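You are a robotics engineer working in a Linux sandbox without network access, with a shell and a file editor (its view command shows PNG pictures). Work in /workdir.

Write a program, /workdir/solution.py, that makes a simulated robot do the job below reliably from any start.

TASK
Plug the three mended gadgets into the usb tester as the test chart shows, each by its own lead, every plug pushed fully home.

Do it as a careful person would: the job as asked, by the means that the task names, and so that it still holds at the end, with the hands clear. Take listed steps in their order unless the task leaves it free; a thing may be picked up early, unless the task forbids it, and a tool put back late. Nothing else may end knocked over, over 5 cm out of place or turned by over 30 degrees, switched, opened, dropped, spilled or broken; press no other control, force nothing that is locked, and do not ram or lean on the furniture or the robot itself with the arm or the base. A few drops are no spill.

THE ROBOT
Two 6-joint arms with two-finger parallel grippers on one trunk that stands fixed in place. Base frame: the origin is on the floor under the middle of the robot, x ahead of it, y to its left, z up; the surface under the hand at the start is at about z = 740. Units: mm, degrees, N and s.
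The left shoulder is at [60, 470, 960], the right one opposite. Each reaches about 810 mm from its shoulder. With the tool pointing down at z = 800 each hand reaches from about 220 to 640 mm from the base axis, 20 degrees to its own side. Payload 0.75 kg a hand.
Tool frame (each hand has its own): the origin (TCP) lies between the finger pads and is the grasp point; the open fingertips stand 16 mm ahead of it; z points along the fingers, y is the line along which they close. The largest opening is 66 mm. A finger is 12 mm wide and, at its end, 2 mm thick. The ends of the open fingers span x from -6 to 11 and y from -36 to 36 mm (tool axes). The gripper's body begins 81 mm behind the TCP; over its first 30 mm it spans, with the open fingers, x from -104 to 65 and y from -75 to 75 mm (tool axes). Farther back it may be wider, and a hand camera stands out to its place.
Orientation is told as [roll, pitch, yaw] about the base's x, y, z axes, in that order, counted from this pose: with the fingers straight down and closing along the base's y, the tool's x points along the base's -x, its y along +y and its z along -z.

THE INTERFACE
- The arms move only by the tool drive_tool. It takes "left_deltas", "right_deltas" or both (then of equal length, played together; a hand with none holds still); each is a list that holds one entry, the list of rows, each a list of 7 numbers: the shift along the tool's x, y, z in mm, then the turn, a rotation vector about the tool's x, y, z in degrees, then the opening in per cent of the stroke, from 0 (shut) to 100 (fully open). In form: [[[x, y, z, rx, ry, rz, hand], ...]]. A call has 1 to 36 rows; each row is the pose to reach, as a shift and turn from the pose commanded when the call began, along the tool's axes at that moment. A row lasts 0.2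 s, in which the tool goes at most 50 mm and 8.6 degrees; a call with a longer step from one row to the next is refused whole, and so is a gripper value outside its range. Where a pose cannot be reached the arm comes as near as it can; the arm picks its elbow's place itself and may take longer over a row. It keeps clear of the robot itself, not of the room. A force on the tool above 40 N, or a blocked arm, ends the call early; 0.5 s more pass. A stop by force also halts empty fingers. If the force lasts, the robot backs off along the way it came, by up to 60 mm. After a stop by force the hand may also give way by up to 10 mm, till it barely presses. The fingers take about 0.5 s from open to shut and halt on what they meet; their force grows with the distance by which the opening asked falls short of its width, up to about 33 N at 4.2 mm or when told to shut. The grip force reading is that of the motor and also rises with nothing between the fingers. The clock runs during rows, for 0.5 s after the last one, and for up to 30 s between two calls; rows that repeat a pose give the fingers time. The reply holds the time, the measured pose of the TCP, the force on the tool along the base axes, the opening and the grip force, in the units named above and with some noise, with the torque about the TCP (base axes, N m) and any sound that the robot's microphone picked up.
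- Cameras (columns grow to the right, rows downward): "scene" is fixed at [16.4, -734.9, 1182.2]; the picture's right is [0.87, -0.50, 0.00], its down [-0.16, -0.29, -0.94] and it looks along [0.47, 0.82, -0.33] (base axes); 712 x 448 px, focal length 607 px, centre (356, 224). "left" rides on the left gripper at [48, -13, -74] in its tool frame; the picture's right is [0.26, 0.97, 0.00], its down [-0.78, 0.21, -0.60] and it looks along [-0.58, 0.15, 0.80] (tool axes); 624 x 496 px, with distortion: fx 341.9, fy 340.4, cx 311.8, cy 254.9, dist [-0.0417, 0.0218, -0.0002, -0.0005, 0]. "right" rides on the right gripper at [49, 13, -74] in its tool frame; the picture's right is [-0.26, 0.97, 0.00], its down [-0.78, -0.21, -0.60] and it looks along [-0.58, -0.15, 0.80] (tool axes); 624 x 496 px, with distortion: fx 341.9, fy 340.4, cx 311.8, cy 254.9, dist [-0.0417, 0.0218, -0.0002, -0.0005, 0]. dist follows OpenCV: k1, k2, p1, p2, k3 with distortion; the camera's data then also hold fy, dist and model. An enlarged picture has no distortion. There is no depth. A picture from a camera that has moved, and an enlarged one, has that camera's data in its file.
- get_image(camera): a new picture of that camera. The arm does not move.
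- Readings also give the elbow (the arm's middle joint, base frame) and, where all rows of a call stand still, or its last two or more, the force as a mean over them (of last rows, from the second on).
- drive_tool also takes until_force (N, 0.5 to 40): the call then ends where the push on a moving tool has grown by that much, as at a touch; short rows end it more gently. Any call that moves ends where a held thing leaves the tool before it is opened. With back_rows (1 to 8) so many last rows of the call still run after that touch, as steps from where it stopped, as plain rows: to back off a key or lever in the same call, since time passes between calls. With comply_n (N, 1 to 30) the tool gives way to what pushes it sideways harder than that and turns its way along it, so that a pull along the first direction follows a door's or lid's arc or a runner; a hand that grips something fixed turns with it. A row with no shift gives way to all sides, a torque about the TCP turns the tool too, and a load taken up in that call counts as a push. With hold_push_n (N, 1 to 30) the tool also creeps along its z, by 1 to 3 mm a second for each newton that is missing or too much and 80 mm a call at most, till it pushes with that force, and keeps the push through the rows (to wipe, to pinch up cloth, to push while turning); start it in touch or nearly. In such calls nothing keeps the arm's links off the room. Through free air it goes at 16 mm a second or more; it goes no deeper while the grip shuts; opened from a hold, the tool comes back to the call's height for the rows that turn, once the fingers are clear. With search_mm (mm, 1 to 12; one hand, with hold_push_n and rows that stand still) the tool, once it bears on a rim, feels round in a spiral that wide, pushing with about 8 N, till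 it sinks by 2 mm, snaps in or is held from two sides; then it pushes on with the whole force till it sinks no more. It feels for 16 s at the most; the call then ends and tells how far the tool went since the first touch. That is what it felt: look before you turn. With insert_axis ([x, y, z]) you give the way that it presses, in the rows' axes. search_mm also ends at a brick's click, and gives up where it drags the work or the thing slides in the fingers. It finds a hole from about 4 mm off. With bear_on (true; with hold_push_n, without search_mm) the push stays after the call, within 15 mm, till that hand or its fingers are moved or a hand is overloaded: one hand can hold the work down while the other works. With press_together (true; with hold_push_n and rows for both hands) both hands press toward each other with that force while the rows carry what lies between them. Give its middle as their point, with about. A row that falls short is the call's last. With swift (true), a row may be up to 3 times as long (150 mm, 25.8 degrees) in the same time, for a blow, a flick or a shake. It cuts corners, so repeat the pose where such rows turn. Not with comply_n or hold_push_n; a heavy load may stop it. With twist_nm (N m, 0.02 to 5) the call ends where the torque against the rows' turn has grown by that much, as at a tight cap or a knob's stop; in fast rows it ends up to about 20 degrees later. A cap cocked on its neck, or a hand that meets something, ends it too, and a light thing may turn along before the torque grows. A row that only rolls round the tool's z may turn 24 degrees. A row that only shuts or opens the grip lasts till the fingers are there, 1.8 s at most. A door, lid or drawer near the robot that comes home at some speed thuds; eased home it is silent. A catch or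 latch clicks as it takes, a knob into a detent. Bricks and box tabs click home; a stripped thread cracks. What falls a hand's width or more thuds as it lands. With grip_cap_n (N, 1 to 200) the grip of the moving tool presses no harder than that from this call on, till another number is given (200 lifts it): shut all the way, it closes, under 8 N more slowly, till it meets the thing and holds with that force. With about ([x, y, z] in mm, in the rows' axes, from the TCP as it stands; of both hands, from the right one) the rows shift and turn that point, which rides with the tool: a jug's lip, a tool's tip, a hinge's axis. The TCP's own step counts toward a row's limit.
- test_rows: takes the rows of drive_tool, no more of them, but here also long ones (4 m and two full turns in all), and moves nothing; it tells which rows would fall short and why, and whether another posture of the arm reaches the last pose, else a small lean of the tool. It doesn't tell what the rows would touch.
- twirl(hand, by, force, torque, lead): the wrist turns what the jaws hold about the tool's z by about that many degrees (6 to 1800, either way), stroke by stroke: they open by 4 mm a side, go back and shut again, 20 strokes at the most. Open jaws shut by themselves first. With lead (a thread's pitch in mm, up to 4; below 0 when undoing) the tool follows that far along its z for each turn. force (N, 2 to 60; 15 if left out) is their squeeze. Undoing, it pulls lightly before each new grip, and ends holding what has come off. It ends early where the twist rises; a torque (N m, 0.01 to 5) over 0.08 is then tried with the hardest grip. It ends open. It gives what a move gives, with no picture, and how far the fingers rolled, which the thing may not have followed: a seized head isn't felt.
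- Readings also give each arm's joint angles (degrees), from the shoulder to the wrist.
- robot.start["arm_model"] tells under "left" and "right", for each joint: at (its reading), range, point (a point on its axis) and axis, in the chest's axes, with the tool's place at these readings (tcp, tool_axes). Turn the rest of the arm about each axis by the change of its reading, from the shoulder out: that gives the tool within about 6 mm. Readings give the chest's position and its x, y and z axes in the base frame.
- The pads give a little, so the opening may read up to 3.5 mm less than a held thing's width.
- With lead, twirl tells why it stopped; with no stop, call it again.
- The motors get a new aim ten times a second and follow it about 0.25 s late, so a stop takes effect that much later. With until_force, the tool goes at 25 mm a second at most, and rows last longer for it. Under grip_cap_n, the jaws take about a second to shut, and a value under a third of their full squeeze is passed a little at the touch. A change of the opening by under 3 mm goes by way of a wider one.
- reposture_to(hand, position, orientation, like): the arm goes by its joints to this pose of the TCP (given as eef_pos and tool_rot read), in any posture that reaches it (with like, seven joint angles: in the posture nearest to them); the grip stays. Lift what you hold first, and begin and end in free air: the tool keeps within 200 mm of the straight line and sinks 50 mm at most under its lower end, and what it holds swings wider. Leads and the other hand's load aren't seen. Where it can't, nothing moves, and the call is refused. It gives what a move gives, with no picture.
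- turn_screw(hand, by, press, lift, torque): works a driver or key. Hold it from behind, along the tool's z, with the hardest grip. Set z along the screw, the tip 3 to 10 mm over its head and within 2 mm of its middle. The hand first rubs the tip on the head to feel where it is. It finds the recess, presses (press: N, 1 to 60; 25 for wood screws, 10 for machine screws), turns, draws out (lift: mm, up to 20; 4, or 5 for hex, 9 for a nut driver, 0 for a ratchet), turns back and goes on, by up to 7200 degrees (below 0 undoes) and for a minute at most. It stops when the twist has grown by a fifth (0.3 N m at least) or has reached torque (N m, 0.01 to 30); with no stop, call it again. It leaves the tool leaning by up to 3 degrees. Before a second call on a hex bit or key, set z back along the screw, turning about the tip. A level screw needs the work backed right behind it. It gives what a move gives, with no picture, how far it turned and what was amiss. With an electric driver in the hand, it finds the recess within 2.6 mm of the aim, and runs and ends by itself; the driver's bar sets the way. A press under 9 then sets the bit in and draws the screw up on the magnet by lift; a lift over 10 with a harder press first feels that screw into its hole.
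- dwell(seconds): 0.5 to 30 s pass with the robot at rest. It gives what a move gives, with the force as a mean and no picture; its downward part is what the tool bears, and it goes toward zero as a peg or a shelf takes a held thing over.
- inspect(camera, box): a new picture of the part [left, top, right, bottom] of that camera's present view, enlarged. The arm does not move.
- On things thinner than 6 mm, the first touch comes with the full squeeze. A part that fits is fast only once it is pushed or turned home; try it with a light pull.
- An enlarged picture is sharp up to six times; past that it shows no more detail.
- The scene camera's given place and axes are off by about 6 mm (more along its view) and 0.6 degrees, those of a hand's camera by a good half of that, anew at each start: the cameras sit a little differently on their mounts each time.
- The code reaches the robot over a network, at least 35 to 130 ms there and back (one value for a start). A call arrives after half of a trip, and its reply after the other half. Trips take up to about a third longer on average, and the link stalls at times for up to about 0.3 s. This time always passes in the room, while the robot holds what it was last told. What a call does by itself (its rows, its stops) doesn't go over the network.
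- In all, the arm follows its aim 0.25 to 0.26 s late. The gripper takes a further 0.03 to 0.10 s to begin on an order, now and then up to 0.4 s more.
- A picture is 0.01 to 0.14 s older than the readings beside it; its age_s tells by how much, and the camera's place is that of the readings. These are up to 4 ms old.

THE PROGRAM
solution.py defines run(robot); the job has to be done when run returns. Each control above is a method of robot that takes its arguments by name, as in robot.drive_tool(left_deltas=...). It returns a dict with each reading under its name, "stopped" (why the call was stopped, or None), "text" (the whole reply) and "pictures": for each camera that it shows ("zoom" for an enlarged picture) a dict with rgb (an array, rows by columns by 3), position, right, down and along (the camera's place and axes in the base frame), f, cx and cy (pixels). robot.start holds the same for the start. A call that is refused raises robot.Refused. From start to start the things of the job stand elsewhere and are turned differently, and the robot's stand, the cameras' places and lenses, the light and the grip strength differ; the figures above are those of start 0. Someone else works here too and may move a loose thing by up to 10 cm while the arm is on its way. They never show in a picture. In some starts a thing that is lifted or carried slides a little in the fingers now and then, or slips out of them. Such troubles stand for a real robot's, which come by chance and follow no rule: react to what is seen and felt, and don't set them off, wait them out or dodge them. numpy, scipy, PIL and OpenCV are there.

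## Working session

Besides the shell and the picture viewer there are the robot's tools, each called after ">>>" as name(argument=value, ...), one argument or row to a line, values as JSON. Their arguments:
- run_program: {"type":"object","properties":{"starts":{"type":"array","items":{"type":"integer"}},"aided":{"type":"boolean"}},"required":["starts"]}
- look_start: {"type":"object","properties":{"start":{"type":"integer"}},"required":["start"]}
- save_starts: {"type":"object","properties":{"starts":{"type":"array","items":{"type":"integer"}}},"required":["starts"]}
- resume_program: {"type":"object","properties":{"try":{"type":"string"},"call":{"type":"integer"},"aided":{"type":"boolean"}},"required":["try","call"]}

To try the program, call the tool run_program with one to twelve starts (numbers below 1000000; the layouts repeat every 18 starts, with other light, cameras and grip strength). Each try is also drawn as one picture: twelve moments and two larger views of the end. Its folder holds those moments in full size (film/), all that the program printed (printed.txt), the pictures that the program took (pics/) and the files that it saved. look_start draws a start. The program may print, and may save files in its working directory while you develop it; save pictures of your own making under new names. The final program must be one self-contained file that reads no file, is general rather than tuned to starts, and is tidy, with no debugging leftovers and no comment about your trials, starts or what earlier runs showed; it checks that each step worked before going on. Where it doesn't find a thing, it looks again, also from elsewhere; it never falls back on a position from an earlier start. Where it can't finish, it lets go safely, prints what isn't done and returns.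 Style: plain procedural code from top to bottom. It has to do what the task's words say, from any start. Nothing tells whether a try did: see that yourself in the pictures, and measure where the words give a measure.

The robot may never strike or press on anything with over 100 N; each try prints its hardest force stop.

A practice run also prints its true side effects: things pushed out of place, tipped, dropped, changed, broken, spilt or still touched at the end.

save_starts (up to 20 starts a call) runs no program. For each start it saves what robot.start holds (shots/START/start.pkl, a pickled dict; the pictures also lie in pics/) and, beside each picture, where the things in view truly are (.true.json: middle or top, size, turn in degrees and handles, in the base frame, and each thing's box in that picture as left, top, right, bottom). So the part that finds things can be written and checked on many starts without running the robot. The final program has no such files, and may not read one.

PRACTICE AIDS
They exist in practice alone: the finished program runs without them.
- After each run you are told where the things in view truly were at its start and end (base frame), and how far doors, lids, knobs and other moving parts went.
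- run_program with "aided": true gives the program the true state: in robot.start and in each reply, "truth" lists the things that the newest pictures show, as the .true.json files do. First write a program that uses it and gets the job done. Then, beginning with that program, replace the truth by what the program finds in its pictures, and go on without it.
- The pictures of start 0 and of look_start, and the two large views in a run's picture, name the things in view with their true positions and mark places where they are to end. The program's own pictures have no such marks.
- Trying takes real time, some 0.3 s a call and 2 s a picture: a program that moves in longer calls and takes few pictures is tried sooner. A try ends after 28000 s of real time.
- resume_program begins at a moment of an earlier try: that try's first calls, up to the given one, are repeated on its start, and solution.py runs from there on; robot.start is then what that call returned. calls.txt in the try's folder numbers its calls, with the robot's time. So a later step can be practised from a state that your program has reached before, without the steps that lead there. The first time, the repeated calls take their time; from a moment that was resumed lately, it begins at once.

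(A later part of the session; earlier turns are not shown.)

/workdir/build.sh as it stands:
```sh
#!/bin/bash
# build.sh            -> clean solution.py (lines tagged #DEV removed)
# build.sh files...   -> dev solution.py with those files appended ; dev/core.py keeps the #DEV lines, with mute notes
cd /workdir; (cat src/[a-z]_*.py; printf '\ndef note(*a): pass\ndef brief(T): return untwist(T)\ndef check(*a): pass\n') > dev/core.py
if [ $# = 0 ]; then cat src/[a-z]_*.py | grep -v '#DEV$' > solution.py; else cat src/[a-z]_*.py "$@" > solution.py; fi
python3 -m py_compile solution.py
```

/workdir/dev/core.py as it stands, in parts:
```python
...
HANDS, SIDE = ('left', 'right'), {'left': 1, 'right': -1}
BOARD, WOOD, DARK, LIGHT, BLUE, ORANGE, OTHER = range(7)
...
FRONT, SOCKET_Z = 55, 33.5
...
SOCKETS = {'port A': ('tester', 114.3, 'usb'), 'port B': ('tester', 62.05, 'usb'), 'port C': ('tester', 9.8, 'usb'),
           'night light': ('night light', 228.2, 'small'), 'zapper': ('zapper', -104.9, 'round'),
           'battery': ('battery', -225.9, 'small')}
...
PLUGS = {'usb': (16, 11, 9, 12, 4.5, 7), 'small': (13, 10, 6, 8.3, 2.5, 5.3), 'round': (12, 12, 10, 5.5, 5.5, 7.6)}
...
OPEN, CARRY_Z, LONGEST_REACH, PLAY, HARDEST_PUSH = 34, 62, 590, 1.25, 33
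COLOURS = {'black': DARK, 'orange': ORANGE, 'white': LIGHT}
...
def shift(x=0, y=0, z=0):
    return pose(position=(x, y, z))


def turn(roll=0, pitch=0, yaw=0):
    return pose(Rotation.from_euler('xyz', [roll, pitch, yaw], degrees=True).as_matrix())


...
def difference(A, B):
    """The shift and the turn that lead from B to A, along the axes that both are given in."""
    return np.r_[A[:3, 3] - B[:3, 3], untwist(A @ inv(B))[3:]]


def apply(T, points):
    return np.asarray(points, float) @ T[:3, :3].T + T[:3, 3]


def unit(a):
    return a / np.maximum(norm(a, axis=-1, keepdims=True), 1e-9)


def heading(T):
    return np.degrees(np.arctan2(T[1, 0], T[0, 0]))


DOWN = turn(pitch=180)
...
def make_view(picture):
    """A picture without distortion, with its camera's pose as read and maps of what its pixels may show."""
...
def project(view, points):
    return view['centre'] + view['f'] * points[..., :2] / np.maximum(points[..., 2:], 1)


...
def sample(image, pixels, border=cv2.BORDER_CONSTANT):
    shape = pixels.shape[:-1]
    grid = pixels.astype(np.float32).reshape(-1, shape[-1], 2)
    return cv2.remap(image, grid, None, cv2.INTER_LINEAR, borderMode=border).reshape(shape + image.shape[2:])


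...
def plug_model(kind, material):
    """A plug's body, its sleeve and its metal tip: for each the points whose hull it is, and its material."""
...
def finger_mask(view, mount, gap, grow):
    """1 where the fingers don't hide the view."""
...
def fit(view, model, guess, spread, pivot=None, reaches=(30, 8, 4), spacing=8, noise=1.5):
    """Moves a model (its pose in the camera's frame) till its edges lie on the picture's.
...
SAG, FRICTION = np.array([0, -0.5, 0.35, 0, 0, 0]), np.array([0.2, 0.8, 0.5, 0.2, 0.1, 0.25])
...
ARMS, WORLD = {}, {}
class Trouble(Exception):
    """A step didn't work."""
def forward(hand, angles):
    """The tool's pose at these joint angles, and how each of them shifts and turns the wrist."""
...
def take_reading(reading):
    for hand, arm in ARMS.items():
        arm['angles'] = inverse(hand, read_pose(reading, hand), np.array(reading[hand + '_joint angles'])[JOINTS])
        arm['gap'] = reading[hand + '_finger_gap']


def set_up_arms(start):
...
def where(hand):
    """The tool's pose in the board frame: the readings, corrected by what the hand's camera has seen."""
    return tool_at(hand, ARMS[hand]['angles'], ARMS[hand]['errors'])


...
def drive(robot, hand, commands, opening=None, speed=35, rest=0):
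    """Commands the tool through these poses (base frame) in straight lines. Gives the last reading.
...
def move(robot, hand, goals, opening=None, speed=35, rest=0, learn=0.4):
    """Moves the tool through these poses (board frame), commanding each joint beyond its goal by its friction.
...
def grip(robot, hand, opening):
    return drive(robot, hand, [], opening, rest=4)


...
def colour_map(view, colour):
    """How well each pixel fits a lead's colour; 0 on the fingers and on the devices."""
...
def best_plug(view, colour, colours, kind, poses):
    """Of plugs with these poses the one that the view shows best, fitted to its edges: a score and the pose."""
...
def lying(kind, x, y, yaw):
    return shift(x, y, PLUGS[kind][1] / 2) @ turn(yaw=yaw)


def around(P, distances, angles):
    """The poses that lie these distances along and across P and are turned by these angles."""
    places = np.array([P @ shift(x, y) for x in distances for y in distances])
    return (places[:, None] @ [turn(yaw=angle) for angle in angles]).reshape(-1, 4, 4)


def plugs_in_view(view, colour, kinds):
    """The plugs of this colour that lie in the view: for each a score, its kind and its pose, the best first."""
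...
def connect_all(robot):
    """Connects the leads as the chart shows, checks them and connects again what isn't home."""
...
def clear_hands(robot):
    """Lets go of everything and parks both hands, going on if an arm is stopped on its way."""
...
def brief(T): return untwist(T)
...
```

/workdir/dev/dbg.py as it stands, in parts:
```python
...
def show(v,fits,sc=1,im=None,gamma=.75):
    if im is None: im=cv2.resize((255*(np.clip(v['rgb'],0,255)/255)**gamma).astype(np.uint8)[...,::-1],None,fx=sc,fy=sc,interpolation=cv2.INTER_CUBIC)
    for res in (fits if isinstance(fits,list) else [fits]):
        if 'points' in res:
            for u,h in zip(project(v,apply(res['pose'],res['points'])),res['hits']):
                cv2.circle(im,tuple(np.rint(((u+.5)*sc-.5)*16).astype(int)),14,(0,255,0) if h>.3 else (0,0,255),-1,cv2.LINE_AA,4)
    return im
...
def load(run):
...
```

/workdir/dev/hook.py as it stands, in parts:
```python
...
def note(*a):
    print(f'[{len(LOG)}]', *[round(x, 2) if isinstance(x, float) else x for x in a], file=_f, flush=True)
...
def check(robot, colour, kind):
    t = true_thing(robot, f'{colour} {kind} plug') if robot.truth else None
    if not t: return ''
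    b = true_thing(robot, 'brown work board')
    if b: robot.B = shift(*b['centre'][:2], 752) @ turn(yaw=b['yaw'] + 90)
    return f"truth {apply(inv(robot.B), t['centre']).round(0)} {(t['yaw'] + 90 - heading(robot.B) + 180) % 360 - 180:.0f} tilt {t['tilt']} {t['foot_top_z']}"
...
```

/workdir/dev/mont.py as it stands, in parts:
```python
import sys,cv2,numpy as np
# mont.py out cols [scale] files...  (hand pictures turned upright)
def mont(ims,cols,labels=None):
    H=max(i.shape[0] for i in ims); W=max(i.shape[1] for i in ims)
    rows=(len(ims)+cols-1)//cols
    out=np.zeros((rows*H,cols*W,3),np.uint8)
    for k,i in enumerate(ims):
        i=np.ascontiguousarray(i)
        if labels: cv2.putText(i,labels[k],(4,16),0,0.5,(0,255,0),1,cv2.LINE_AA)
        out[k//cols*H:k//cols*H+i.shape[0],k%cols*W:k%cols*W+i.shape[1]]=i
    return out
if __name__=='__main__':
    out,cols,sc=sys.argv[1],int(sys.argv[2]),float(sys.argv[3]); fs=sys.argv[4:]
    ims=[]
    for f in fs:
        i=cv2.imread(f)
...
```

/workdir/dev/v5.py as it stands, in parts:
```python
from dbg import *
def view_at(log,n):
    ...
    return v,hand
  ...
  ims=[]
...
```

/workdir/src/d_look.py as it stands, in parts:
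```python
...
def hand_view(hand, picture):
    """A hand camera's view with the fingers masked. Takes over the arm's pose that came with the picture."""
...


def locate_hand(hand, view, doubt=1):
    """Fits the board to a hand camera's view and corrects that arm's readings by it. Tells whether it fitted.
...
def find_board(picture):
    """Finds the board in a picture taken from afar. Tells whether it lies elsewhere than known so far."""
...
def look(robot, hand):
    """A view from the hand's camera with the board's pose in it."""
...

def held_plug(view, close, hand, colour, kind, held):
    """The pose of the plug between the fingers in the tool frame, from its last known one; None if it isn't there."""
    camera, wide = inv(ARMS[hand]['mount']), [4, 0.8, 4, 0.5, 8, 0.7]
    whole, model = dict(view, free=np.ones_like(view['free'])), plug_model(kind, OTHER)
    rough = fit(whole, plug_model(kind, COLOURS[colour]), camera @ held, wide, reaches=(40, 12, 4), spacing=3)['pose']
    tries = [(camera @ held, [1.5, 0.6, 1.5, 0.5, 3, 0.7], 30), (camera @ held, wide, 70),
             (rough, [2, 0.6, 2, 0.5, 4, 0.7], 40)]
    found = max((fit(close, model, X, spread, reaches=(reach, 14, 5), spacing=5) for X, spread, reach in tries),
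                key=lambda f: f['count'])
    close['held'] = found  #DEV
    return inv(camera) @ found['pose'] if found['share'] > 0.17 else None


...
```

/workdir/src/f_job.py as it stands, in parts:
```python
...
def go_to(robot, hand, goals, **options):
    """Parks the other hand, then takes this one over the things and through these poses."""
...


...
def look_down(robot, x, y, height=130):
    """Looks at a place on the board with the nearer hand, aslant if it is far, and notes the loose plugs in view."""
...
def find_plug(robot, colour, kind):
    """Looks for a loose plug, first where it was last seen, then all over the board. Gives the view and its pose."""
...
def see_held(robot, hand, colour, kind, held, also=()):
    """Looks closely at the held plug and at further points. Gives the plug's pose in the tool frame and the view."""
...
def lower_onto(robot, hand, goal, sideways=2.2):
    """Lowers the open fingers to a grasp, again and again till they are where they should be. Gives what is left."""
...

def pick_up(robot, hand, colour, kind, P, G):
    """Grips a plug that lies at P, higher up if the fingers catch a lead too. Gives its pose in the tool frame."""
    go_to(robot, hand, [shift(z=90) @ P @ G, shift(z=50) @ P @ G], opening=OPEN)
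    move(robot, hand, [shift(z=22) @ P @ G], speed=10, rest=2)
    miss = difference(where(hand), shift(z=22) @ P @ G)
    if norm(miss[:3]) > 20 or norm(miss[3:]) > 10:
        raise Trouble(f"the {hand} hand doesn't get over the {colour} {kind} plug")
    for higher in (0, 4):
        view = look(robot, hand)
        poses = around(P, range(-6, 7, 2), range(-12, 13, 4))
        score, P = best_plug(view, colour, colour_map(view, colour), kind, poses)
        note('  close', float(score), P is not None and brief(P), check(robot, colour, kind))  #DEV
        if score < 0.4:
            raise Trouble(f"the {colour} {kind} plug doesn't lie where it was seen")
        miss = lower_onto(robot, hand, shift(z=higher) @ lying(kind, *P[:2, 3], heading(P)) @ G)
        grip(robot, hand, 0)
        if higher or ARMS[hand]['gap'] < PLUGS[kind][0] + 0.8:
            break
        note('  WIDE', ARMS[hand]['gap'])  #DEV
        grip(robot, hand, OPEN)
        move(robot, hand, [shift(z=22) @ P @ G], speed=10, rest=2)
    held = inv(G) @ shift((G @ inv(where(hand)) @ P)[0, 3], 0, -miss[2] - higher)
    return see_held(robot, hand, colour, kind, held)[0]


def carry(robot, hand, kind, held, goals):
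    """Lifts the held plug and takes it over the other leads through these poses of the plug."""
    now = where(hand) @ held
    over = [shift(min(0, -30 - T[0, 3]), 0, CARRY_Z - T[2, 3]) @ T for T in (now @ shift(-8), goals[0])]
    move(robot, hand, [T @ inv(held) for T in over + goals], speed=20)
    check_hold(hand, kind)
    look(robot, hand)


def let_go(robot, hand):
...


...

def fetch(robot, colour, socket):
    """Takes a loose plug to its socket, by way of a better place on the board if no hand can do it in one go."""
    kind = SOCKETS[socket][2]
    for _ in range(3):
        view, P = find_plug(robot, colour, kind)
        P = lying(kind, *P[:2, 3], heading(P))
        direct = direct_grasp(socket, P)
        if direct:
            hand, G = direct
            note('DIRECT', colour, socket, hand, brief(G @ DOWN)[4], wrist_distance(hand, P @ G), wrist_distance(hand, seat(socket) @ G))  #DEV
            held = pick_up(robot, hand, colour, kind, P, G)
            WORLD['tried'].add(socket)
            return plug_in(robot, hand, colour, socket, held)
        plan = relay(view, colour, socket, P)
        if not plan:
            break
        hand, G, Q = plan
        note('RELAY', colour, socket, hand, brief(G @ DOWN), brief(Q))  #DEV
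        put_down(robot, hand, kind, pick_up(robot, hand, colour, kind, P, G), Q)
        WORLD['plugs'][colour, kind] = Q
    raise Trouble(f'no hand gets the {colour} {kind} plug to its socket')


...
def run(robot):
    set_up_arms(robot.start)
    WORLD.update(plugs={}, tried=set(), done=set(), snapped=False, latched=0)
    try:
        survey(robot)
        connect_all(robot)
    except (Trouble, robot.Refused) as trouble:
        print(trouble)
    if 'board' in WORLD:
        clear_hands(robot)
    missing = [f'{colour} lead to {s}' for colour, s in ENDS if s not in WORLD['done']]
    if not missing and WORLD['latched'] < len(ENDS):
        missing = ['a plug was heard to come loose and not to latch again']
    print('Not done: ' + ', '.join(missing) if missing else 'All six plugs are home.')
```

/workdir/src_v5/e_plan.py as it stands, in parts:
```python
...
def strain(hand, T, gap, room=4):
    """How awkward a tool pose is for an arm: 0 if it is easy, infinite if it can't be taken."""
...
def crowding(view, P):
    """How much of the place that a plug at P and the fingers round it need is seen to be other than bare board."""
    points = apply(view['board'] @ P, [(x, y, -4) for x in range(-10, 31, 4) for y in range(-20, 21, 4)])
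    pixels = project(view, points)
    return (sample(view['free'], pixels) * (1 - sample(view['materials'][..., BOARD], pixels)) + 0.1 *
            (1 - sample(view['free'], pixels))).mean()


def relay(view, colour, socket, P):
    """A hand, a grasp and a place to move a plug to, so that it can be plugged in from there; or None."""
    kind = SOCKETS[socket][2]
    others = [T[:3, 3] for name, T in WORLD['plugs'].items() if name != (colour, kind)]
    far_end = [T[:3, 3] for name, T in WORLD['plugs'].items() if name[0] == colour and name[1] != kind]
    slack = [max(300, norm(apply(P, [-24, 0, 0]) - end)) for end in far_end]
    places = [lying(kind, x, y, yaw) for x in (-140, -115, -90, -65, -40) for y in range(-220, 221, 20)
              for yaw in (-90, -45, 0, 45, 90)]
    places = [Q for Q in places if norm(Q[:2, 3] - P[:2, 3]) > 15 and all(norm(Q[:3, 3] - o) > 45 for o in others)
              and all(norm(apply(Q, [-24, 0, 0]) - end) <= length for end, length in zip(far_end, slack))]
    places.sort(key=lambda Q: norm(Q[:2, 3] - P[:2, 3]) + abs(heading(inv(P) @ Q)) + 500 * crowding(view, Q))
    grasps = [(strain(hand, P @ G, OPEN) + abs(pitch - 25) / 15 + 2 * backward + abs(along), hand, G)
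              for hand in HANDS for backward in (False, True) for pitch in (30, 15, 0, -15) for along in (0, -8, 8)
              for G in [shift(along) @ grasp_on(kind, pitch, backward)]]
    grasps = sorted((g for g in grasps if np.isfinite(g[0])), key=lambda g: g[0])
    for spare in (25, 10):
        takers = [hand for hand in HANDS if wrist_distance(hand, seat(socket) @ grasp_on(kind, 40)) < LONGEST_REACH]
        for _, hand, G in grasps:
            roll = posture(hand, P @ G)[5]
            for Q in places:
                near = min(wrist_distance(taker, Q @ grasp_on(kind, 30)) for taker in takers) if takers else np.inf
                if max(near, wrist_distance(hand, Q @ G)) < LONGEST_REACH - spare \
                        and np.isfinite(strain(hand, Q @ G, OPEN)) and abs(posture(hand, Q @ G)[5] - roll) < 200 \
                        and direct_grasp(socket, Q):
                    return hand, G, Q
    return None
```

View /workdir/v/a.png

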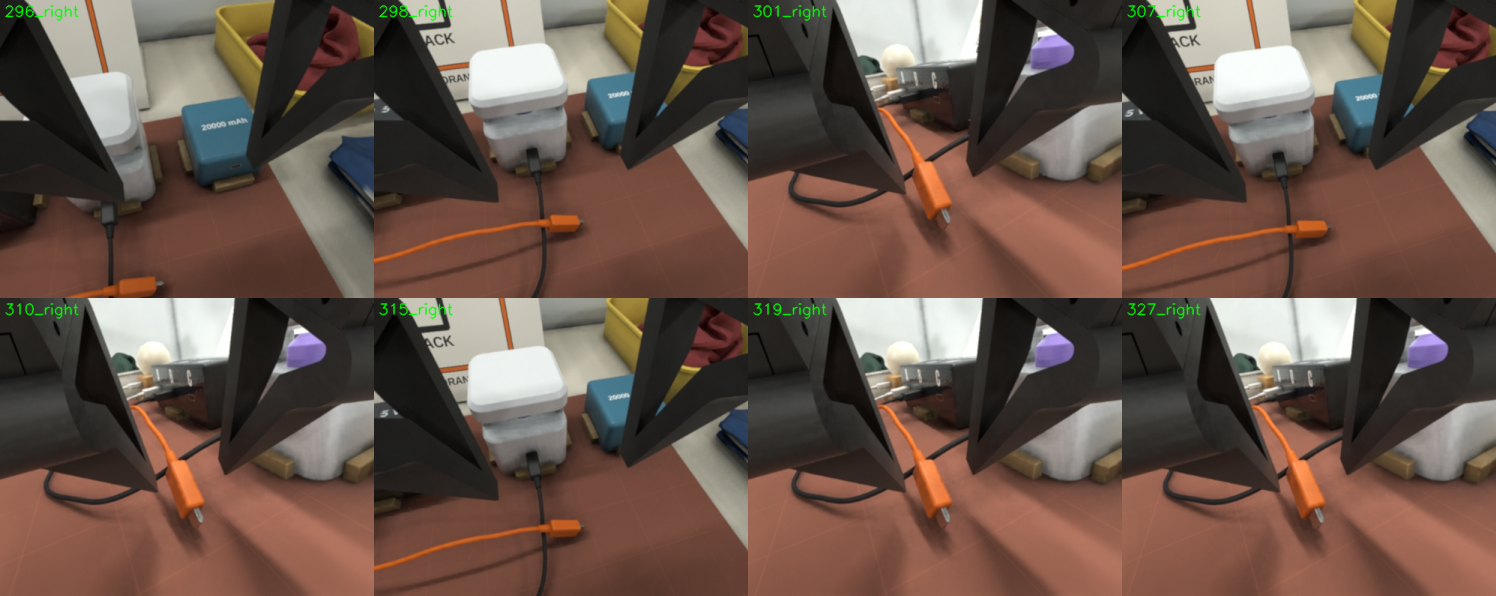

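```bash
cd /workdir; cat > dev/a3.py <<'EOF'
from dbg import *
D=pickle.load(open('data/156.pkl','rb'))
def getview(n):
    d=D[n]; v=make_view(d['p']); v['board']=d['board']; v['free']=finger_mask(v,d['mount'],d['gap'],8); return v
def tilted(view,colour,kind,P,model=None):
    eye=inv(view['board'])[:3,3]; sight=(eye-P[:3,3])/(eye-P[:3,3])[2]
    model=model or plug_model(kind,COLOURS[colour])
    fits=[fit(view,model,view['board']@shift(*rise*sight)@P@turn(roll,0,yaw),[3,3,4,20,12,8],reaches=(14,8,4),spacing=3) for rise in (0,8,16,24) for roll in(-45,0,45,90) for yaw in(0,180)]
    fits.sort(key=lambda f:-f['count']*f['share'])
    return fits
if __name__=='__main__':
  ims=[]
  for n,colour,kind in[(161,'orange','usb'),(172,'orange','usb'),(298,'orange','small'),(307,'orange','small'),(134,'orange','usb'),(203,'white','small'),(237,'white','usb')]:
    v=getview(n); s,k,P=plugs_in_view(v,colour,[kind])[0]; t=time.time(); F=tilted(v,colour,kind,P)
    print(n,round(s,2),brief(P),round(time.time()-t,1))
    for f in F[:4]: print('    ',round(f['share'],2),round(f['count']),brief(inv(v['board'])@f['pose']))
    u=project(v,apply(v['board'],P[:3,3])).astype(int)*4; im=show(v,F[0],4); im=np.pad(im,((200,200),(200,200),(0,0)))[u[1]:u[1]+400,u[0]:u[0]+400]; ims.append(im[::-1,::-1])
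  cv2.imwrite('v/a.png',mont(ims,4))
EOF
python3 dev/a3.py
```

```text
161 0.72 [-41.85  61.44   5.56   0.18  -0.02  38.51] 1.9
     0.72 63 [-46.26  59.67  14.51   5.88  -1.9   38.86]
     0.71 63 [-47.71  59.05  18.01   1.36   1.16  38.18]
     0.69 64 [-49.55  58.32  22.46  -3.66   4.19  37.72]
     0.71 61 [-44.75  60.26  10.94   6.42  -6.12  39.63]
172 0.73 [-42.28  57.93   5.52   0.01  -0.03  35.85] 2.0
     0.74 71 [-45.72  58.55  12.51  11.11  -0.42  38.01]
     0.73 71 [-47.4   59.08  17.85  30.09  -1.35  41.05]
     0.74 70 [-46.38  58.79  14.45   8.93  -2.8   38.45]
     0.73 71 [-46.42  58.81  14.94  23.16  -2.39  40.4 ]
298 0.77 [ -16.65 -118.71    5.05   -0.08    0.17 -105.04] 1.7
     0.67 49 [ -19.04 -118.59   13.39    9.53   14.23 -100.36]
     0.65 49 [ -18.94 -118.36   13.24   50.61  -53.97  -94.88]
     0.65 48 [ -17.43 -118.64    7.77   51.52  -45.47  -97.44]
     0.65 47 [ -17.27 -118.7     7.04   52.26  -43.08  -97.82]
307 0.73 [ -16.85 -118.37    5.05   -0.08    0.21 -104.05] 1.5
     0.65 50 [ -19.16 -118.57   13.88  -17.38   36.65  -95.9 ]
     0.65 49 [ -19.05 -118.51   13.     50.69  -51.46  -95.08]
     0.64 49 [ -19.16 -118.63   13.48    7.68   15.51  -99.68]
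     0.64 49 [ -17.96 -118.69    8.63   52.76  -46.47  -96.6 ]
134 0.86 [-90.39 128.22   5.45  -0.03  -0.07  87.69] 1.6
     0.77 66 [-90.01 128.39   4.65  29.81  21.19  87.38]
     0.76 66 [-90.15 128.42   4.6   94.38  87.59  57.12]
     0.76 66 [-89.82 128.46   3.41 -41.09 -46.46  78.44]
     0.75 65 [-90.92 128.22   7.64 -42.49 -53.21  75.53]
203 0.83 [-136.98  216.94    5.02    0.07    0.03   90.22] 2.0
     0.7 58 [-138.26  217.03   10.26    0.1    -5.46   90.89]
     0.71 56 [-137.43  217.06    6.86    1.76   -0.64   90.56]
     0.71 56 [-137.24  217.07    6.55   29.35   28.24   87.02]
     0.69 56 [-138.56  217.18   11.36   82.34   82.9    59.8 ]
237 0.82 [-138.86  -88.11    5.54   -0.1     0.04  -96.59] 1.3
     0.66 58 [-142.29  -88.32   19.56   18.72   -2.62  -94.47]
     0.67 57 [-139.3   -88.13    7.34   -3.45   -1.7   -97.3 ]
     0.67 57 [-139.18  -88.09    6.86   39.4   -50.67  -86.47]
     0.66 57 [-141.14  -88.28   14.72    1.94   -8.65  -97.07]
```

View /workdir/v/a.png

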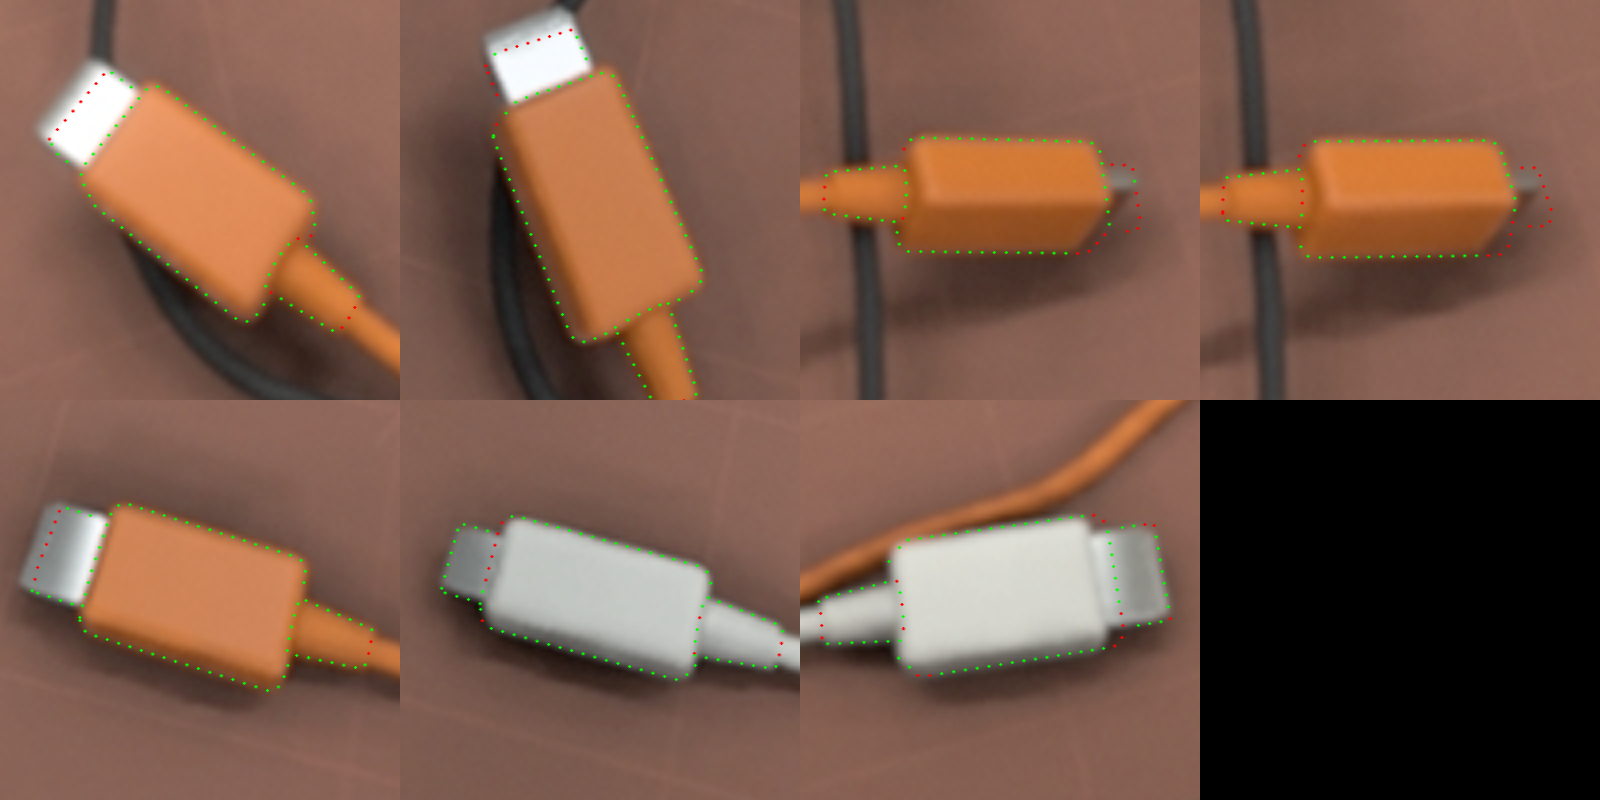

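```bash
cd /workdir; grep -c RELAY runs/*/log.txt | grep -v ':0'; cat > dev/a4.py <<'EOF'
from v5 import *
from a3 import getview
import re
def beside(view,colour,kind,P):
    others=sum(colour_map(view,o) for o in COLOURS if o!=colour)
    pts=[[(x,side*y,-3) for x in range(-6,7,2)] for side in(-1,1) for y in np.arange(PLUGS[kind][0]/2+2,19)]
    return sample(others,project(view,apply(view['board']@P,pts))).mean(1).max()
v=getview(241); s,P=best_plug(v,'white',colour_map(v,'white'),'usb',around(lying('usb',-139,-88,-96),range(-6,7,2),range(-12,13,4))); print('156 white usb',s,beside(v,'white','usb',P))
for n in(165,176):
    v=getview(n); print('156 orange usb',beside(v,'orange','usb',lying('usb',-42,60,38)))
res=[]; ims=[]
for run in sorted(glob.glob('runs/02[4578]*'))+sorted(glob.glob('runs/01[67]*')):
    try: st,log=load('/workdir/'+run)
    except Exception as e: print(run,'no pics'); continue
    for line in open(run+'/log.txt'):
        m=re.match(r'\[\d+\] (DIRECT|RELAY) (\w+) (port \w|night light|zapper|battery)',line)
        if m: colour,kind=m[2],SOCKETS[m[3]][2]
        m=re.match(r'\[(\d+)\]   close (\S+) \[([^\]]*)\]',line)
        if m and float(m[2])>.4:
            b=np.array(m[3].split(),float); v,hand=view_at(log,int(m[1])); P=lying(kind,b[0],b[1],b[5]); x=beside(v,colour,kind,P); res.append(x)
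            if x>.15:
                print(run,m[1],colour,kind,round(x,2)); ims.append(show(v,[])[::-1,::-1][150:450,150:500])
print(len(res),np.histogram(res,[0,.02,.05,.1,.15,.2,.3,.4,.6,2])[0]); cv2.imwrite('v/a.png',mont(ims[:20],4))
EOF
python3 dev/a4.py
```

```text
runs/009_start0/log.txt:1
runs/009_start2/log.txt:1
runs/009_start5/log.txt:2
runs/010_start3/log.txt:2
runs/010_start6/log.txt:1
runs/011_start10/log.txt:1
runs/011_start11/log.txt:1
runs/011_start12/log.txt:2
runs/011_start13/log.txt:1
runs/011_start15/log.txt:1
runs/011_start7/log.txt:1
runs/011_start8/log.txt:1
runs/012_start17/log.txt:1
runs/012_start21/log.txt:1
runs/013_start38/log.txt:1
runs/013_start39/log.txt:1
runs/013_start41/log.txt:2
runs/013_start42/log.txt:2
runs/014_start43/log.txt:1
runs/014_start44/log.txt:1
runs/014_start46/log.txt:1
runs/016_start105/log.txt:1
runs/016_start108/log.txt:2
runs/016_start110/log.txt:1
runs/017_start23/log.txt:2
runs/024_start131/log.txt:2
runs/026_start139/log.txt:1
runs/027_start141/log.txt:1
156 white usb 0.63814473 1.0
156 orange usb 0.98566294
156 orange usb 0.9843727
runs/024_start130 229 white small 0.28
runs/024_start130 264 white usb 0.36
runs/024_start131 215 white usb 0.19
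runs/024_start131 231 white usb 0.17
runs/024_start132 153 white small 0.71
runs/024_start132 193 white usb 0.21
runs/024_start133 146 white small 0.6
runs/024_start133 180 white usb 0.18
runs/024_start134 148 white small 0.67
runs/024_start135 154 white small 0.27
runs/025_start130 156 white small 0.57
runs/025_start130 195 white usb 0.37
runs/025_start135 149 white small 0.58
runs/025_start135 185 white usb 0.33
runs/025_start137 157 white small 0.35
runs/025_start137 193 white usb 0.25
runs/025_start40 146 white small 0.32
runs/025_start40 160 white small 0.18
runs/025_start40 196 white usb 0.34
runs/027_start139 202 white small 0.18
runs/027_start140 286 white small 0.34
runs/027_start140 321 white usb 0.34
runs/027_start141 265 white small 0.18
runs/027_start142 187 white small 0.77
runs/027_start142 222 white usb 0.34
runs/027_start143 176 white small 0.18
runs/027_start143 213 white usb 0.29
runs/028_start138 262 white usb 0.24
runs/028_start140 235 white small 0.27
runs/028_start140 267 white usb 0.25
runs/028_start141 207 white small 0.46
runs/028_start141 308 white small 0.6
runs/028_start141 356 white small 0.82
runs/028_start141 387 white small 0.75
runs/028_start141 417 white small 0.81
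runs/028_start141 446 white small 0.84
runs/028_start141 488 white small 0.81
runs/028_start141 517 white small 0.81
runs/028_start141 547 white small 0.86
runs/028_start141 577 white small 0.81
runs/028_start141 607 white small 0.88
runs/028_start141 650 white small 0.82
runs/028_start141 680 white small 0.79
runs/028_start141 711 white small 0.83
runs/028_start141 740 white small 0.84
runs/028_start141 771 white small 0.74
runs/028_start144 13 black round 0.35
runs/028_start144 225 white small 0.73
runs/028_start146 208 white small 0.74
runs/028_start146 242 white usb 0.28
runs/016_start105 141 white small 0.72
runs/016_start105 180 white usb 0.34
runs/016_start105 195 white usb 0.23
runs/016_start108 195 white small 0.18
runs/016_start108 232 white usb 0.23
runs/016_start108 248 white usb 0.25
runs/016_start110 142 white small 0.65
runs/016_start110 174 white usb 0.24
runs/016_start110 190 white usb 0.58
runs/016_start110 221 white usb 0.39
runs/017_start22 251 white small 0.84
runs/017_start22 288 white usb 0.33
runs/017_start23 181 white small 0.38
runs/017_start24 166 white small 0.57
runs/017_start24 183 white small 0.72
runs/017_start24 202 white small 0.75
runs/017_start24 218 white small 0.77
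runs/017_start24 252 white usb 0.6
runs/017_start25 164 white small 0.18
runs/017_start25 201 white usb 0.45
runs/017_start26 157 white small 0.67
runs/017_start26 194 white usb 0.28
runs/017_start26 238 white usb 0.16
runs/017_start26 263 white usb 0.19
runs/017_start27 200 white small 0.28
runs/017_start27 234 white usb 0.26
277 [175   4   8  14  11  16  14   7  28]
```

View /workdir/v/a.png

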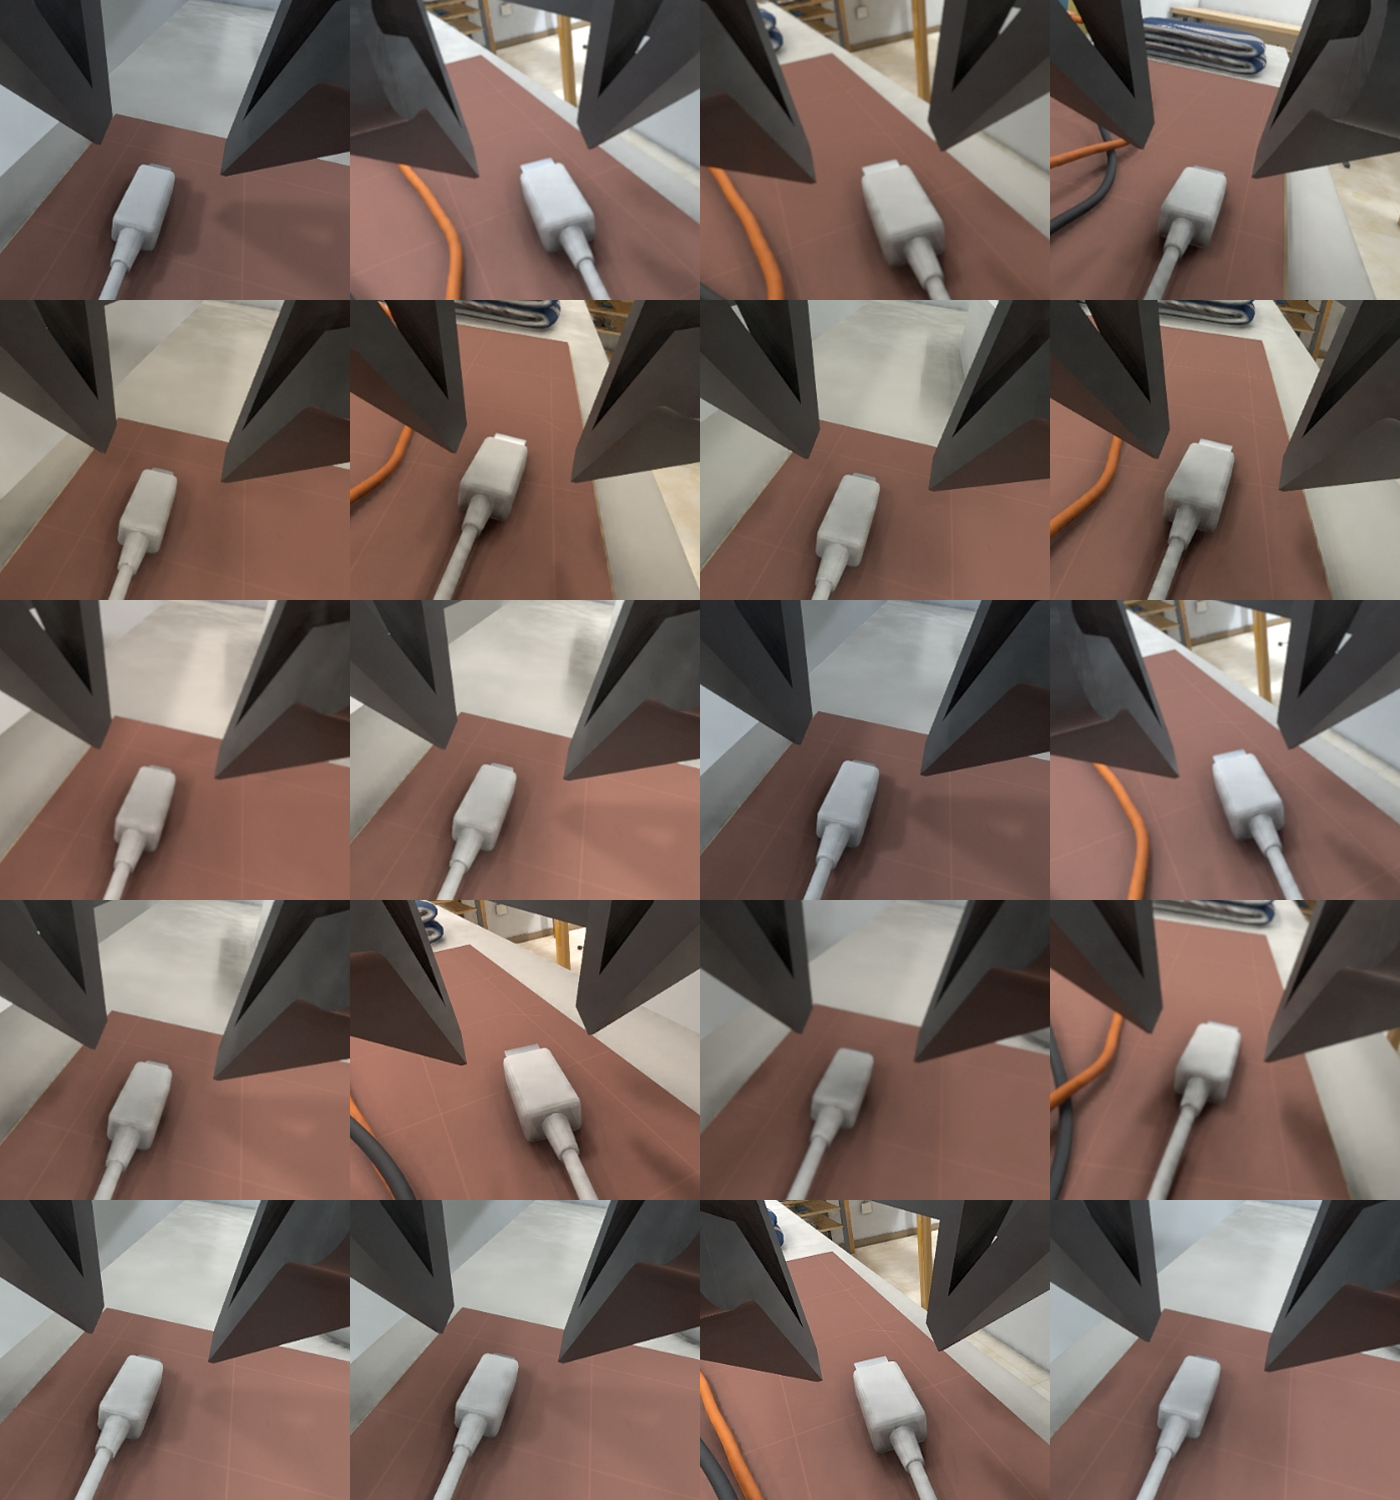

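```bash
cd /workdir; cat > dev/a4.py <<'EOF'
from v5 import *
from a3 import getview
import re
def beside(view,colour,kind,P):
    others=sum(colour_map(view,o) for o in COLOURS if o!=colour); out=[]
    for gap in(2,3):
        pts=[[(x,side*y,-3) for x in range(-6,7,2)] for side in(-1,1) for y in np.arange(PLUGS[kind][0]/2+gap,19)]
        S=sample(others,project(view,apply(view['board']@P,pts))); B=sample(view['materials'][...,BOARD],project(view,apply(view['board']@P,pts)))
        out+=[S.max(),(S>.95).sum(),((S>.9)&(B<.05)).sum()]
    return np.array(out)
v=getview(241); s,P=best_plug(v,'white',colour_map(v,'white'),'usb',around(lying('usb',-139,-88,-96),range(-6,7,2),range(-12,13,4))); print('156 white usb',s,beside(v,'white','usb',P))
for n in(165,176):
    v=getview(n); print('156 orange usb',beside(v,'orange','usb',lying('usb',-42,60,38)))
res=[]; ims=[]
for run in sorted(glob.glob('runs/02[4578]*'))+sorted(glob.glob('runs/01[67]*')):
    try: st,log=load('/workdir/'+run)
    except Exception as e: print(run,'no pics'); continue
    for line in open(run+'/log.txt'):
        m=re.match(r'\[\d+\] (DIRECT|RELAY) (\w+) (port \w|night light|zapper|battery)',line)
        if m: colour,kind=m[2],SOCKETS[m[3]][2]
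        m=re.match(r'\[(\d+)\]   close (\S+) \[([^\]]*)\]',line)
        if m and float(m[2])>.4:
            b=np.array(m[3].split(),float); v,hand=view_at(log,int(m[1])); P=lying(kind,b[0],b[1],b[5]); x=beside(v,colour,kind,P); res.append(x)
            if x[1]>0 or x[3]>.7:
                print(run,m[1],colour,kind,x); ims.append(show(v,[])[::-1,::-1][150:450,150:500])
print(len(res)); cv2.imwrite('v/a.png',mont(ims[:12],4))
EOF
python3 dev/a4.py
```

```text
156 white usb 0.63814473 [ 1. 19. 21.  1. 19. 19.]
156 orange usb [ 1. 16. 17.  1. 16. 17.]
156 orange usb [ 1. 17. 17.  1. 17. 17.]
runs/024_start132 153 white small [0.97 1.   0.   0.   0.   0.  ]
runs/025_start130 195 white usb [0.75 0.   0.   0.75 0.   0.  ]
runs/027_start142 187 white small [1. 1. 1. 0. 0. 0.]
runs/028_start141 446 white small [0.97 3.   0.   0.   0.   0.  ]
runs/028_start141 517 white small [0.97 1.   0.   0.   0.   0.  ]
runs/028_start141 547 white small [0.95 1.   0.   0.   0.   0.  ]
runs/028_start141 607 white small [0.98 3.   0.   0.   0.   0.  ]
runs/028_start141 680 white small [0.97 1.   0.   0.   0.   0.  ]
runs/028_start141 711 white small [1. 1. 1. 0. 0. 0.]
runs/028_start144 225 white small [0.97 1.   0.   0.   0.   0.  ]
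runs/028_start146 208 white small [1.   1.   0.   0.01 0.   0.  ]
runs/016_start108 59 black usb [0.98 1.   1.   0.98 1.   1.  ]
runs/016_start110 190 white usb [ 1. 19. 17.  1. 19. 17.]
277
```

```bash
cd /workdir; rm -rf src_v5; cp -r src src_v5; python3 - <<'EOF'
p='src/d_look.py'; s=open(p).read()
s=s.replace('''def held_plug(view, close''','''def lead_beside(view, colour, kind, P):
    """Whether another lead runs where the fingers would close on a plug that lies at P."""
    others = sum(colour_map(view, other) for other in COLOURS if other != colour)
    points = [(x, side * y, -3) for x in range(-6, 7, 2) for side in (-1, 1) for y in range(PLUGS[kind][0] // 2 + 3, 19)]
    return (sample(others, project(view, apply(view['board'] @ P, points))) > 0.9).sum() > 3


def meeting_point(eyes, points):
    """The point nearest to the lines of sight that run from these eyes through these points."""
    across = [np.eye(3) - np.outer(sight, sight) for sight in unit(np.subtract(points, eyes))]
    return np.linalg.solve(sum(across), sum(A @ eye for A, eye in zip(across, eyes)))


def held_plug(view, close''')
open(p,'w').write(s)

p='src/e_plan.py'; s=open(p).read()
s=s.replace('''(1 - sample(view['materials'][..., BOARD], pixels)) + 0.1 *
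            (1 - sample(view['free'], pixels))).mean()''','''(1 - sample(view['materials'][..., BOARD], pixels)) + 0.04 *
            (1 - sample(view['free'], pixels))).mean()''').replace("+ 500 * crowding(view, Q)","+ 1250 * crowding(view, Q)")
open(p,'w').write(s)

p='src/f_job.py'; s=open(p).read()
old=s[s.index("def pick_up("):s.index("def carry(")]
new='''def hover(robot, hand, goal):
    """Brings the open fingers to just above a grasp."""
    go_to(robot, hand, [shift(z=90) @ goal, shift(z=50) @ goal], opening=OPEN)
    move(robot, hand, [shift(z=22) @ goal], speed=10, rest=2)
    miss = difference(where(hand), shift(z=22) @ goal)
    if norm(miss[:3]) > 20 or norm(miss[3:]) > 10:
        raise Trouble(f"the {hand} hand doesn't get over the plug")


def pick_up(robot, hand, colour, kind, P, G):
    """Grips a plug that lies at P, higher up if a lead is in the fingers' way. Gives its pose in the tool frame."""
    WORLD['awkward'].add((colour, kind))
    hover(robot, hand, P @ G)
    for caught in (False, True):
        view = look(robot, hand)
        poses = around(P, range(-6, 7, 2), range(-12, 13, 4))
        score, P = best_plug(view, colour, colour_map(view, colour), kind, poses)
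        note('  close', float(score), P is not None and brief(P), check(robot, colour, kind))  #DEV
        if score < 0.4:
            raise Trouble(f"the {colour} {kind} plug doesn't lie where it was seen")
        higher = 3.5 if caught or lead_beside(view, colour, kind, P) else 0
        if higher: note('  HIGHER', caught)  #DEV
        miss = lower_onto(robot, hand, shift(z=higher) @ lying(kind, *P[:2, 3], heading(P)) @ G)
        grip(robot, hand, 0)
        if higher or ARMS[hand]['gap'] < PLUGS[kind][0]:
            break
        note('  WIDE', ARMS[hand]['gap'])  #DEV
        grip(robot, hand, OPEN)
        move(robot, hand, [shift(z=22) @ P @ G], speed=10, rest=2)
    held = inv(G) @ shift((G @ inv(where(hand)) @ P)[0, 3], 0, -miss[2] - higher)
    held = see_held(robot, hand, colour, kind, held)[0]
    WORLD['awkward'].discard((colour, kind))
    return held


'''
s=s.replace(old,new)
s=s.replace('''def fetch(robot, colour, socket):
    """Takes a loose plug to its socket, by way of a better place on the board if no hand can do it in one go."""
    kind = SOCKETS[socket][2]
''','''def lay_flat(robot, colour, socket):
    """Finds how high a plug lies that may rest on a lead or on its side, and moves it to bare board as it is."""
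    kind = SOCKETS[socket][2]
    view, P = find_plug(robot, colour, kind)
    eyes, points = [inv(view['board'])[:3, 3]], [P[:3, 3]]
    for step in ((20, 70), (20, -70), (-45, 0)):
        other = look_down(robot, *P[:2, 3] + step)
        if (colour, kind) in other['plugs'] and norm(other['plugs'][colour, kind][1][:3, 3] - P[:3, 3]) < 25:
            eyes.append(inv(other['board'])[:3, 3])
            points.append(other['plugs'][colour, kind][1][:3, 3])
    if len(eyes) > 1:
        middle = meeting_point(eyes, points)
        P = shift(z=np.clip(middle[2] - PLUGS[kind][1] / 2, 0, 30)) @ lying(kind, *middle[:2], heading(P))
    plan = relay(view, colour, socket, P)
    note('LAY FLAT', colour, kind, len(eyes), brief(P), check(robot, colour, kind), plan and (plan[0], brief(plan[1] @ DOWN), brief(plan[2])))  #DEV
    if plan:
        hand, G, Q = plan
        hover(robot, hand, P @ G)
        look(robot, hand)
        lower_onto(robot, hand, P @ G)
        grip(robot, hand, 0)
        note('  gap', ARMS[hand]['gap'])  #DEV
        if not 7 < ARMS[hand]['gap'] < PLUGS[kind][0] + 3:
            raise Trouble(f"the {hand} hand doesn't hold the plug")
        move(robot, hand, [shift(z=CARRY_Z - T[2, 3]) @ T @ G for T in (P, Q)] + [shift(z=12) @ Q @ G], speed=20)
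        let_go(robot, hand)
        WORLD['plugs'][colour, kind] = Q


def fetch(robot, colour, socket):
    """Takes a loose plug to its socket, by way of a better place on the board if no hand can do it in one go."""
    kind = SOCKETS[socket][2]
    if (colour, kind) in WORLD['awkward']:
        WORLD['awkward'].discard((colour, kind))
        lay_flat(robot, colour, socket)
''')
s=s.replace("WORLD.update(plugs={}, tried=set(), done=set(),","WORLD.update(plugs={}, awkward=set(), tried=set(), done=set(),")
open(p,'w').write(s)
EOF
cat > dev/faults5.py <<'EOF'

# ---- development: lets plugs fall over leads that are already plugged in
_carry = carry
DROP = {'rng': None, 'count': {}}
def carry(robot, hand, kind, held, goals):
    if DROP['rng'] is None: DROP['rng'] = np.random.default_rng(int(abs(robot.start['left_eef_pos'][0] * 10 + robot.start['right_eef_pos'][1] * 1000)))
    rng = DROP['rng']
    target = min(SOCKETS, key=lambda s: abs(SOCKETS[s][1] - goals[0][1, 3]))
    limit = {'port C': 3, 'port A': 2, 'battery': 1}.get(target, 0)
    if abs(goals[0][2, 3] - SOCKET_Z) < 1 and DROP['count'].get(target, 0) < limit:
        DROP['count'][target] = DROP['count'].get(target, 0) + 1
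        for _ in range(50):
            y = {'port C': [62, 62, -105], 'port A': [62, 62, 10], 'battery': [-105]}[target]
            y = rng.choice(y); side = 1 if target == 'port A' else -1
            yaw = rng.uniform(0, 70) * (1 if target != 'port A' else -1) * (1 if y > 0 or target == 'battery' else 0.3)
            T = shift(rng.uniform(-50, 5), y + rng.uniform(-8, 8), rng.uniform(45, 60)) @ turn(yaw=yaw) @ shift(rng.uniform(-5, 18))
            if np.isfinite(strain(hand, T @ inv(held), 30)): break
        else:
            return _carry(robot, hand, kind, held, goals)
        _carry(robot, hand, kind, held, [T])
        note('FAULT', target, brief(T))
        drive(robot, hand, [], ARMS[hand]['gap'] + 8, rest=6); drive(robot, hand, [], 0, rest=4)
        raise Trouble('fake slip')
    return _carry(robot, hand, kind, held, goals)
EOF
./build.sh dev/hook.py dev/faults5.py; awk 'length>120 && !/#DEV/' src/*.py
```

```text
    points = [(x, side * y, -3) for x in range(-6, 7, 2) for side in (-1, 1) for y in range(PLUGS[kind][0] // 2 + 3, 19)]
```

```bash
cd /workdir; python3 - <<'EOF'
p='src/d_look.py'; s=open(p).read()
s=s.replace('''    points = [(x, side * y, -3) for x in range(-6, 7, 2) for side in (-1, 1) for y in range(PLUGS[kind][0] // 2 + 3, 19)]
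''','''    points = [(x, y, -3) for x in range(-6, 7, 2) for y in range(-18, 19) if abs(y) >= PLUGS[kind][0] / 2 + 3]
''')
open(p,'w').write(s)
EOF
cat > dev/resume.py <<'EOF'

def trial(robot):
    start = pickle.load(open('/workdir/shots/156/start.pkl', 'rb'))
    set_up_arms(start)
    done = {'zapper', 'port B', 'battery', 'night light'}
    WORLD.update(plugs={}, awkward=set(), tried=set(done), done=done, snapped=False, latched=len(done))
    find_board(start['pictures']['scene'])
    for hand in HANDS: locate_hand(hand, hand_view(hand, start['pictures'][hand]))
    r = robot.dwell(seconds=0.5); take_reading(r)
    for h in HANDS:
        ARMS[h]['command'] = forward(h, ARMS[h]['angles'] + SAG)[0]
        ARMS[h]['opening'] = ARMS[h]['gap']
    grip(robot, 'left', OPEN); drive(robot, 'left', [shift(z=80) @ ARMS['left']['command']])
    for y in (150, -150): look_down(robot, -90, y, 150)
    global ENDS
    ENDS = ENDS[::-1]
    connect_all(robot); clear_hands(robot); print(WORLD['done'], WORLD['latched'])
EOF
./build.sh dev/hook.py dev/resume.py
```

```text
(no output)
```

>>> resume_program(
  try="029_start156",
  call=205,
  aided=true,
)

```text
start 156: the program ran to its end; ended at 832 s after 137 calls; force stops 0; side effects: none; picture: runs/032_start156/film.png
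truly, at the start (base frame, mm): white lead middle [344.0, -26.0, 754.0]; white small plug middle [345.0, 169.0, 757.0], turned 0.0 degrees; white usb plug middle [343.0, -223.0, 757.0], turned 180.0 degrees; orange lead middle [393.0, -57.0, 754.0]; orange usb plug middle [395.0, 155.0, 757.0], turned 0.0 degrees; orange small plug middle [393.0, -267.0, 757.0], turned 180.0 degrees; black lead middle [443.0, -36.0, 754.0]; black usb plug middle [445.0, 160.0, 757.0], turned 0.0 degrees; black round plug middle [443.0, -233.0, 758.0], turned 180.0 degrees; brown work board middle [479.0, -47.0, 752.0], turned -90.0 degrees; usb tester middle [574.0, 15.0, 787.0], turned -90.0 degrees; wooden night light middle [570.0, 181.0, 806.0], turned -90.0 degrees; pocket bug zapper middle [574.0, -152.0, 804.0], turned -90.0 degrees; blue battery pack middle [573.0, -273.0, 778.0], turned -90.0 degrees; folded blue shirt middle [441.0, -475.0, 771.0], turned -89.0 degrees; folded blue shirt middle [440.0, -483.0, 750.0], turned -91.0 degrees
truly, at the end (base frame, mm): white lead middle [420.0, 130.0, 768.0]; white small plug middle [522.0, 181.0, 785.0], turned -92.0 degrees; white usb plug middle [522.0, 66.0, 785.0], turned -90.0 degrees; orange lead middle [426.0, -150.0, 767.0]; orange usb plug middle [522.0, -37.0, 785.0], turned -90.0 degrees; orange small plug middle [520.0, -273.0, 786.0], turned -90.0 degrees; black lead middle [427.0, -63.0, 768.0]; black usb plug middle [522.0, 14.0, 786.0], turned -90.0 degrees; black round plug middle [522.0, -152.0, 786.0], turned -90.0 degrees; folded blue shirt middle [441.0, -475.0, 771.0], turned -89.0 degrees; folded blue shirt middle [440.0, -483.0, 750.0], turned -91.0 degrees; green football shirt middle [552.0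, 367.0, 776.0]; white wash tub middle [550.0, 365.0, 775.0], turned -90.0 degrees; blue battery pack middle [575.0, -273.0, 778.0], turned -90.0 degrees; wooden night light middle [573.0, 180.0, 806.0], turned -90.0 degrees; pocket bug zapper middle [576.0, -152.0, 804.0], turned -90.0 degrees
orange lead to port C: the right hand doesn't hold the plug
{'port B', 'night light', 'zapper', 'battery', 'port A', 'port C'} 6
```

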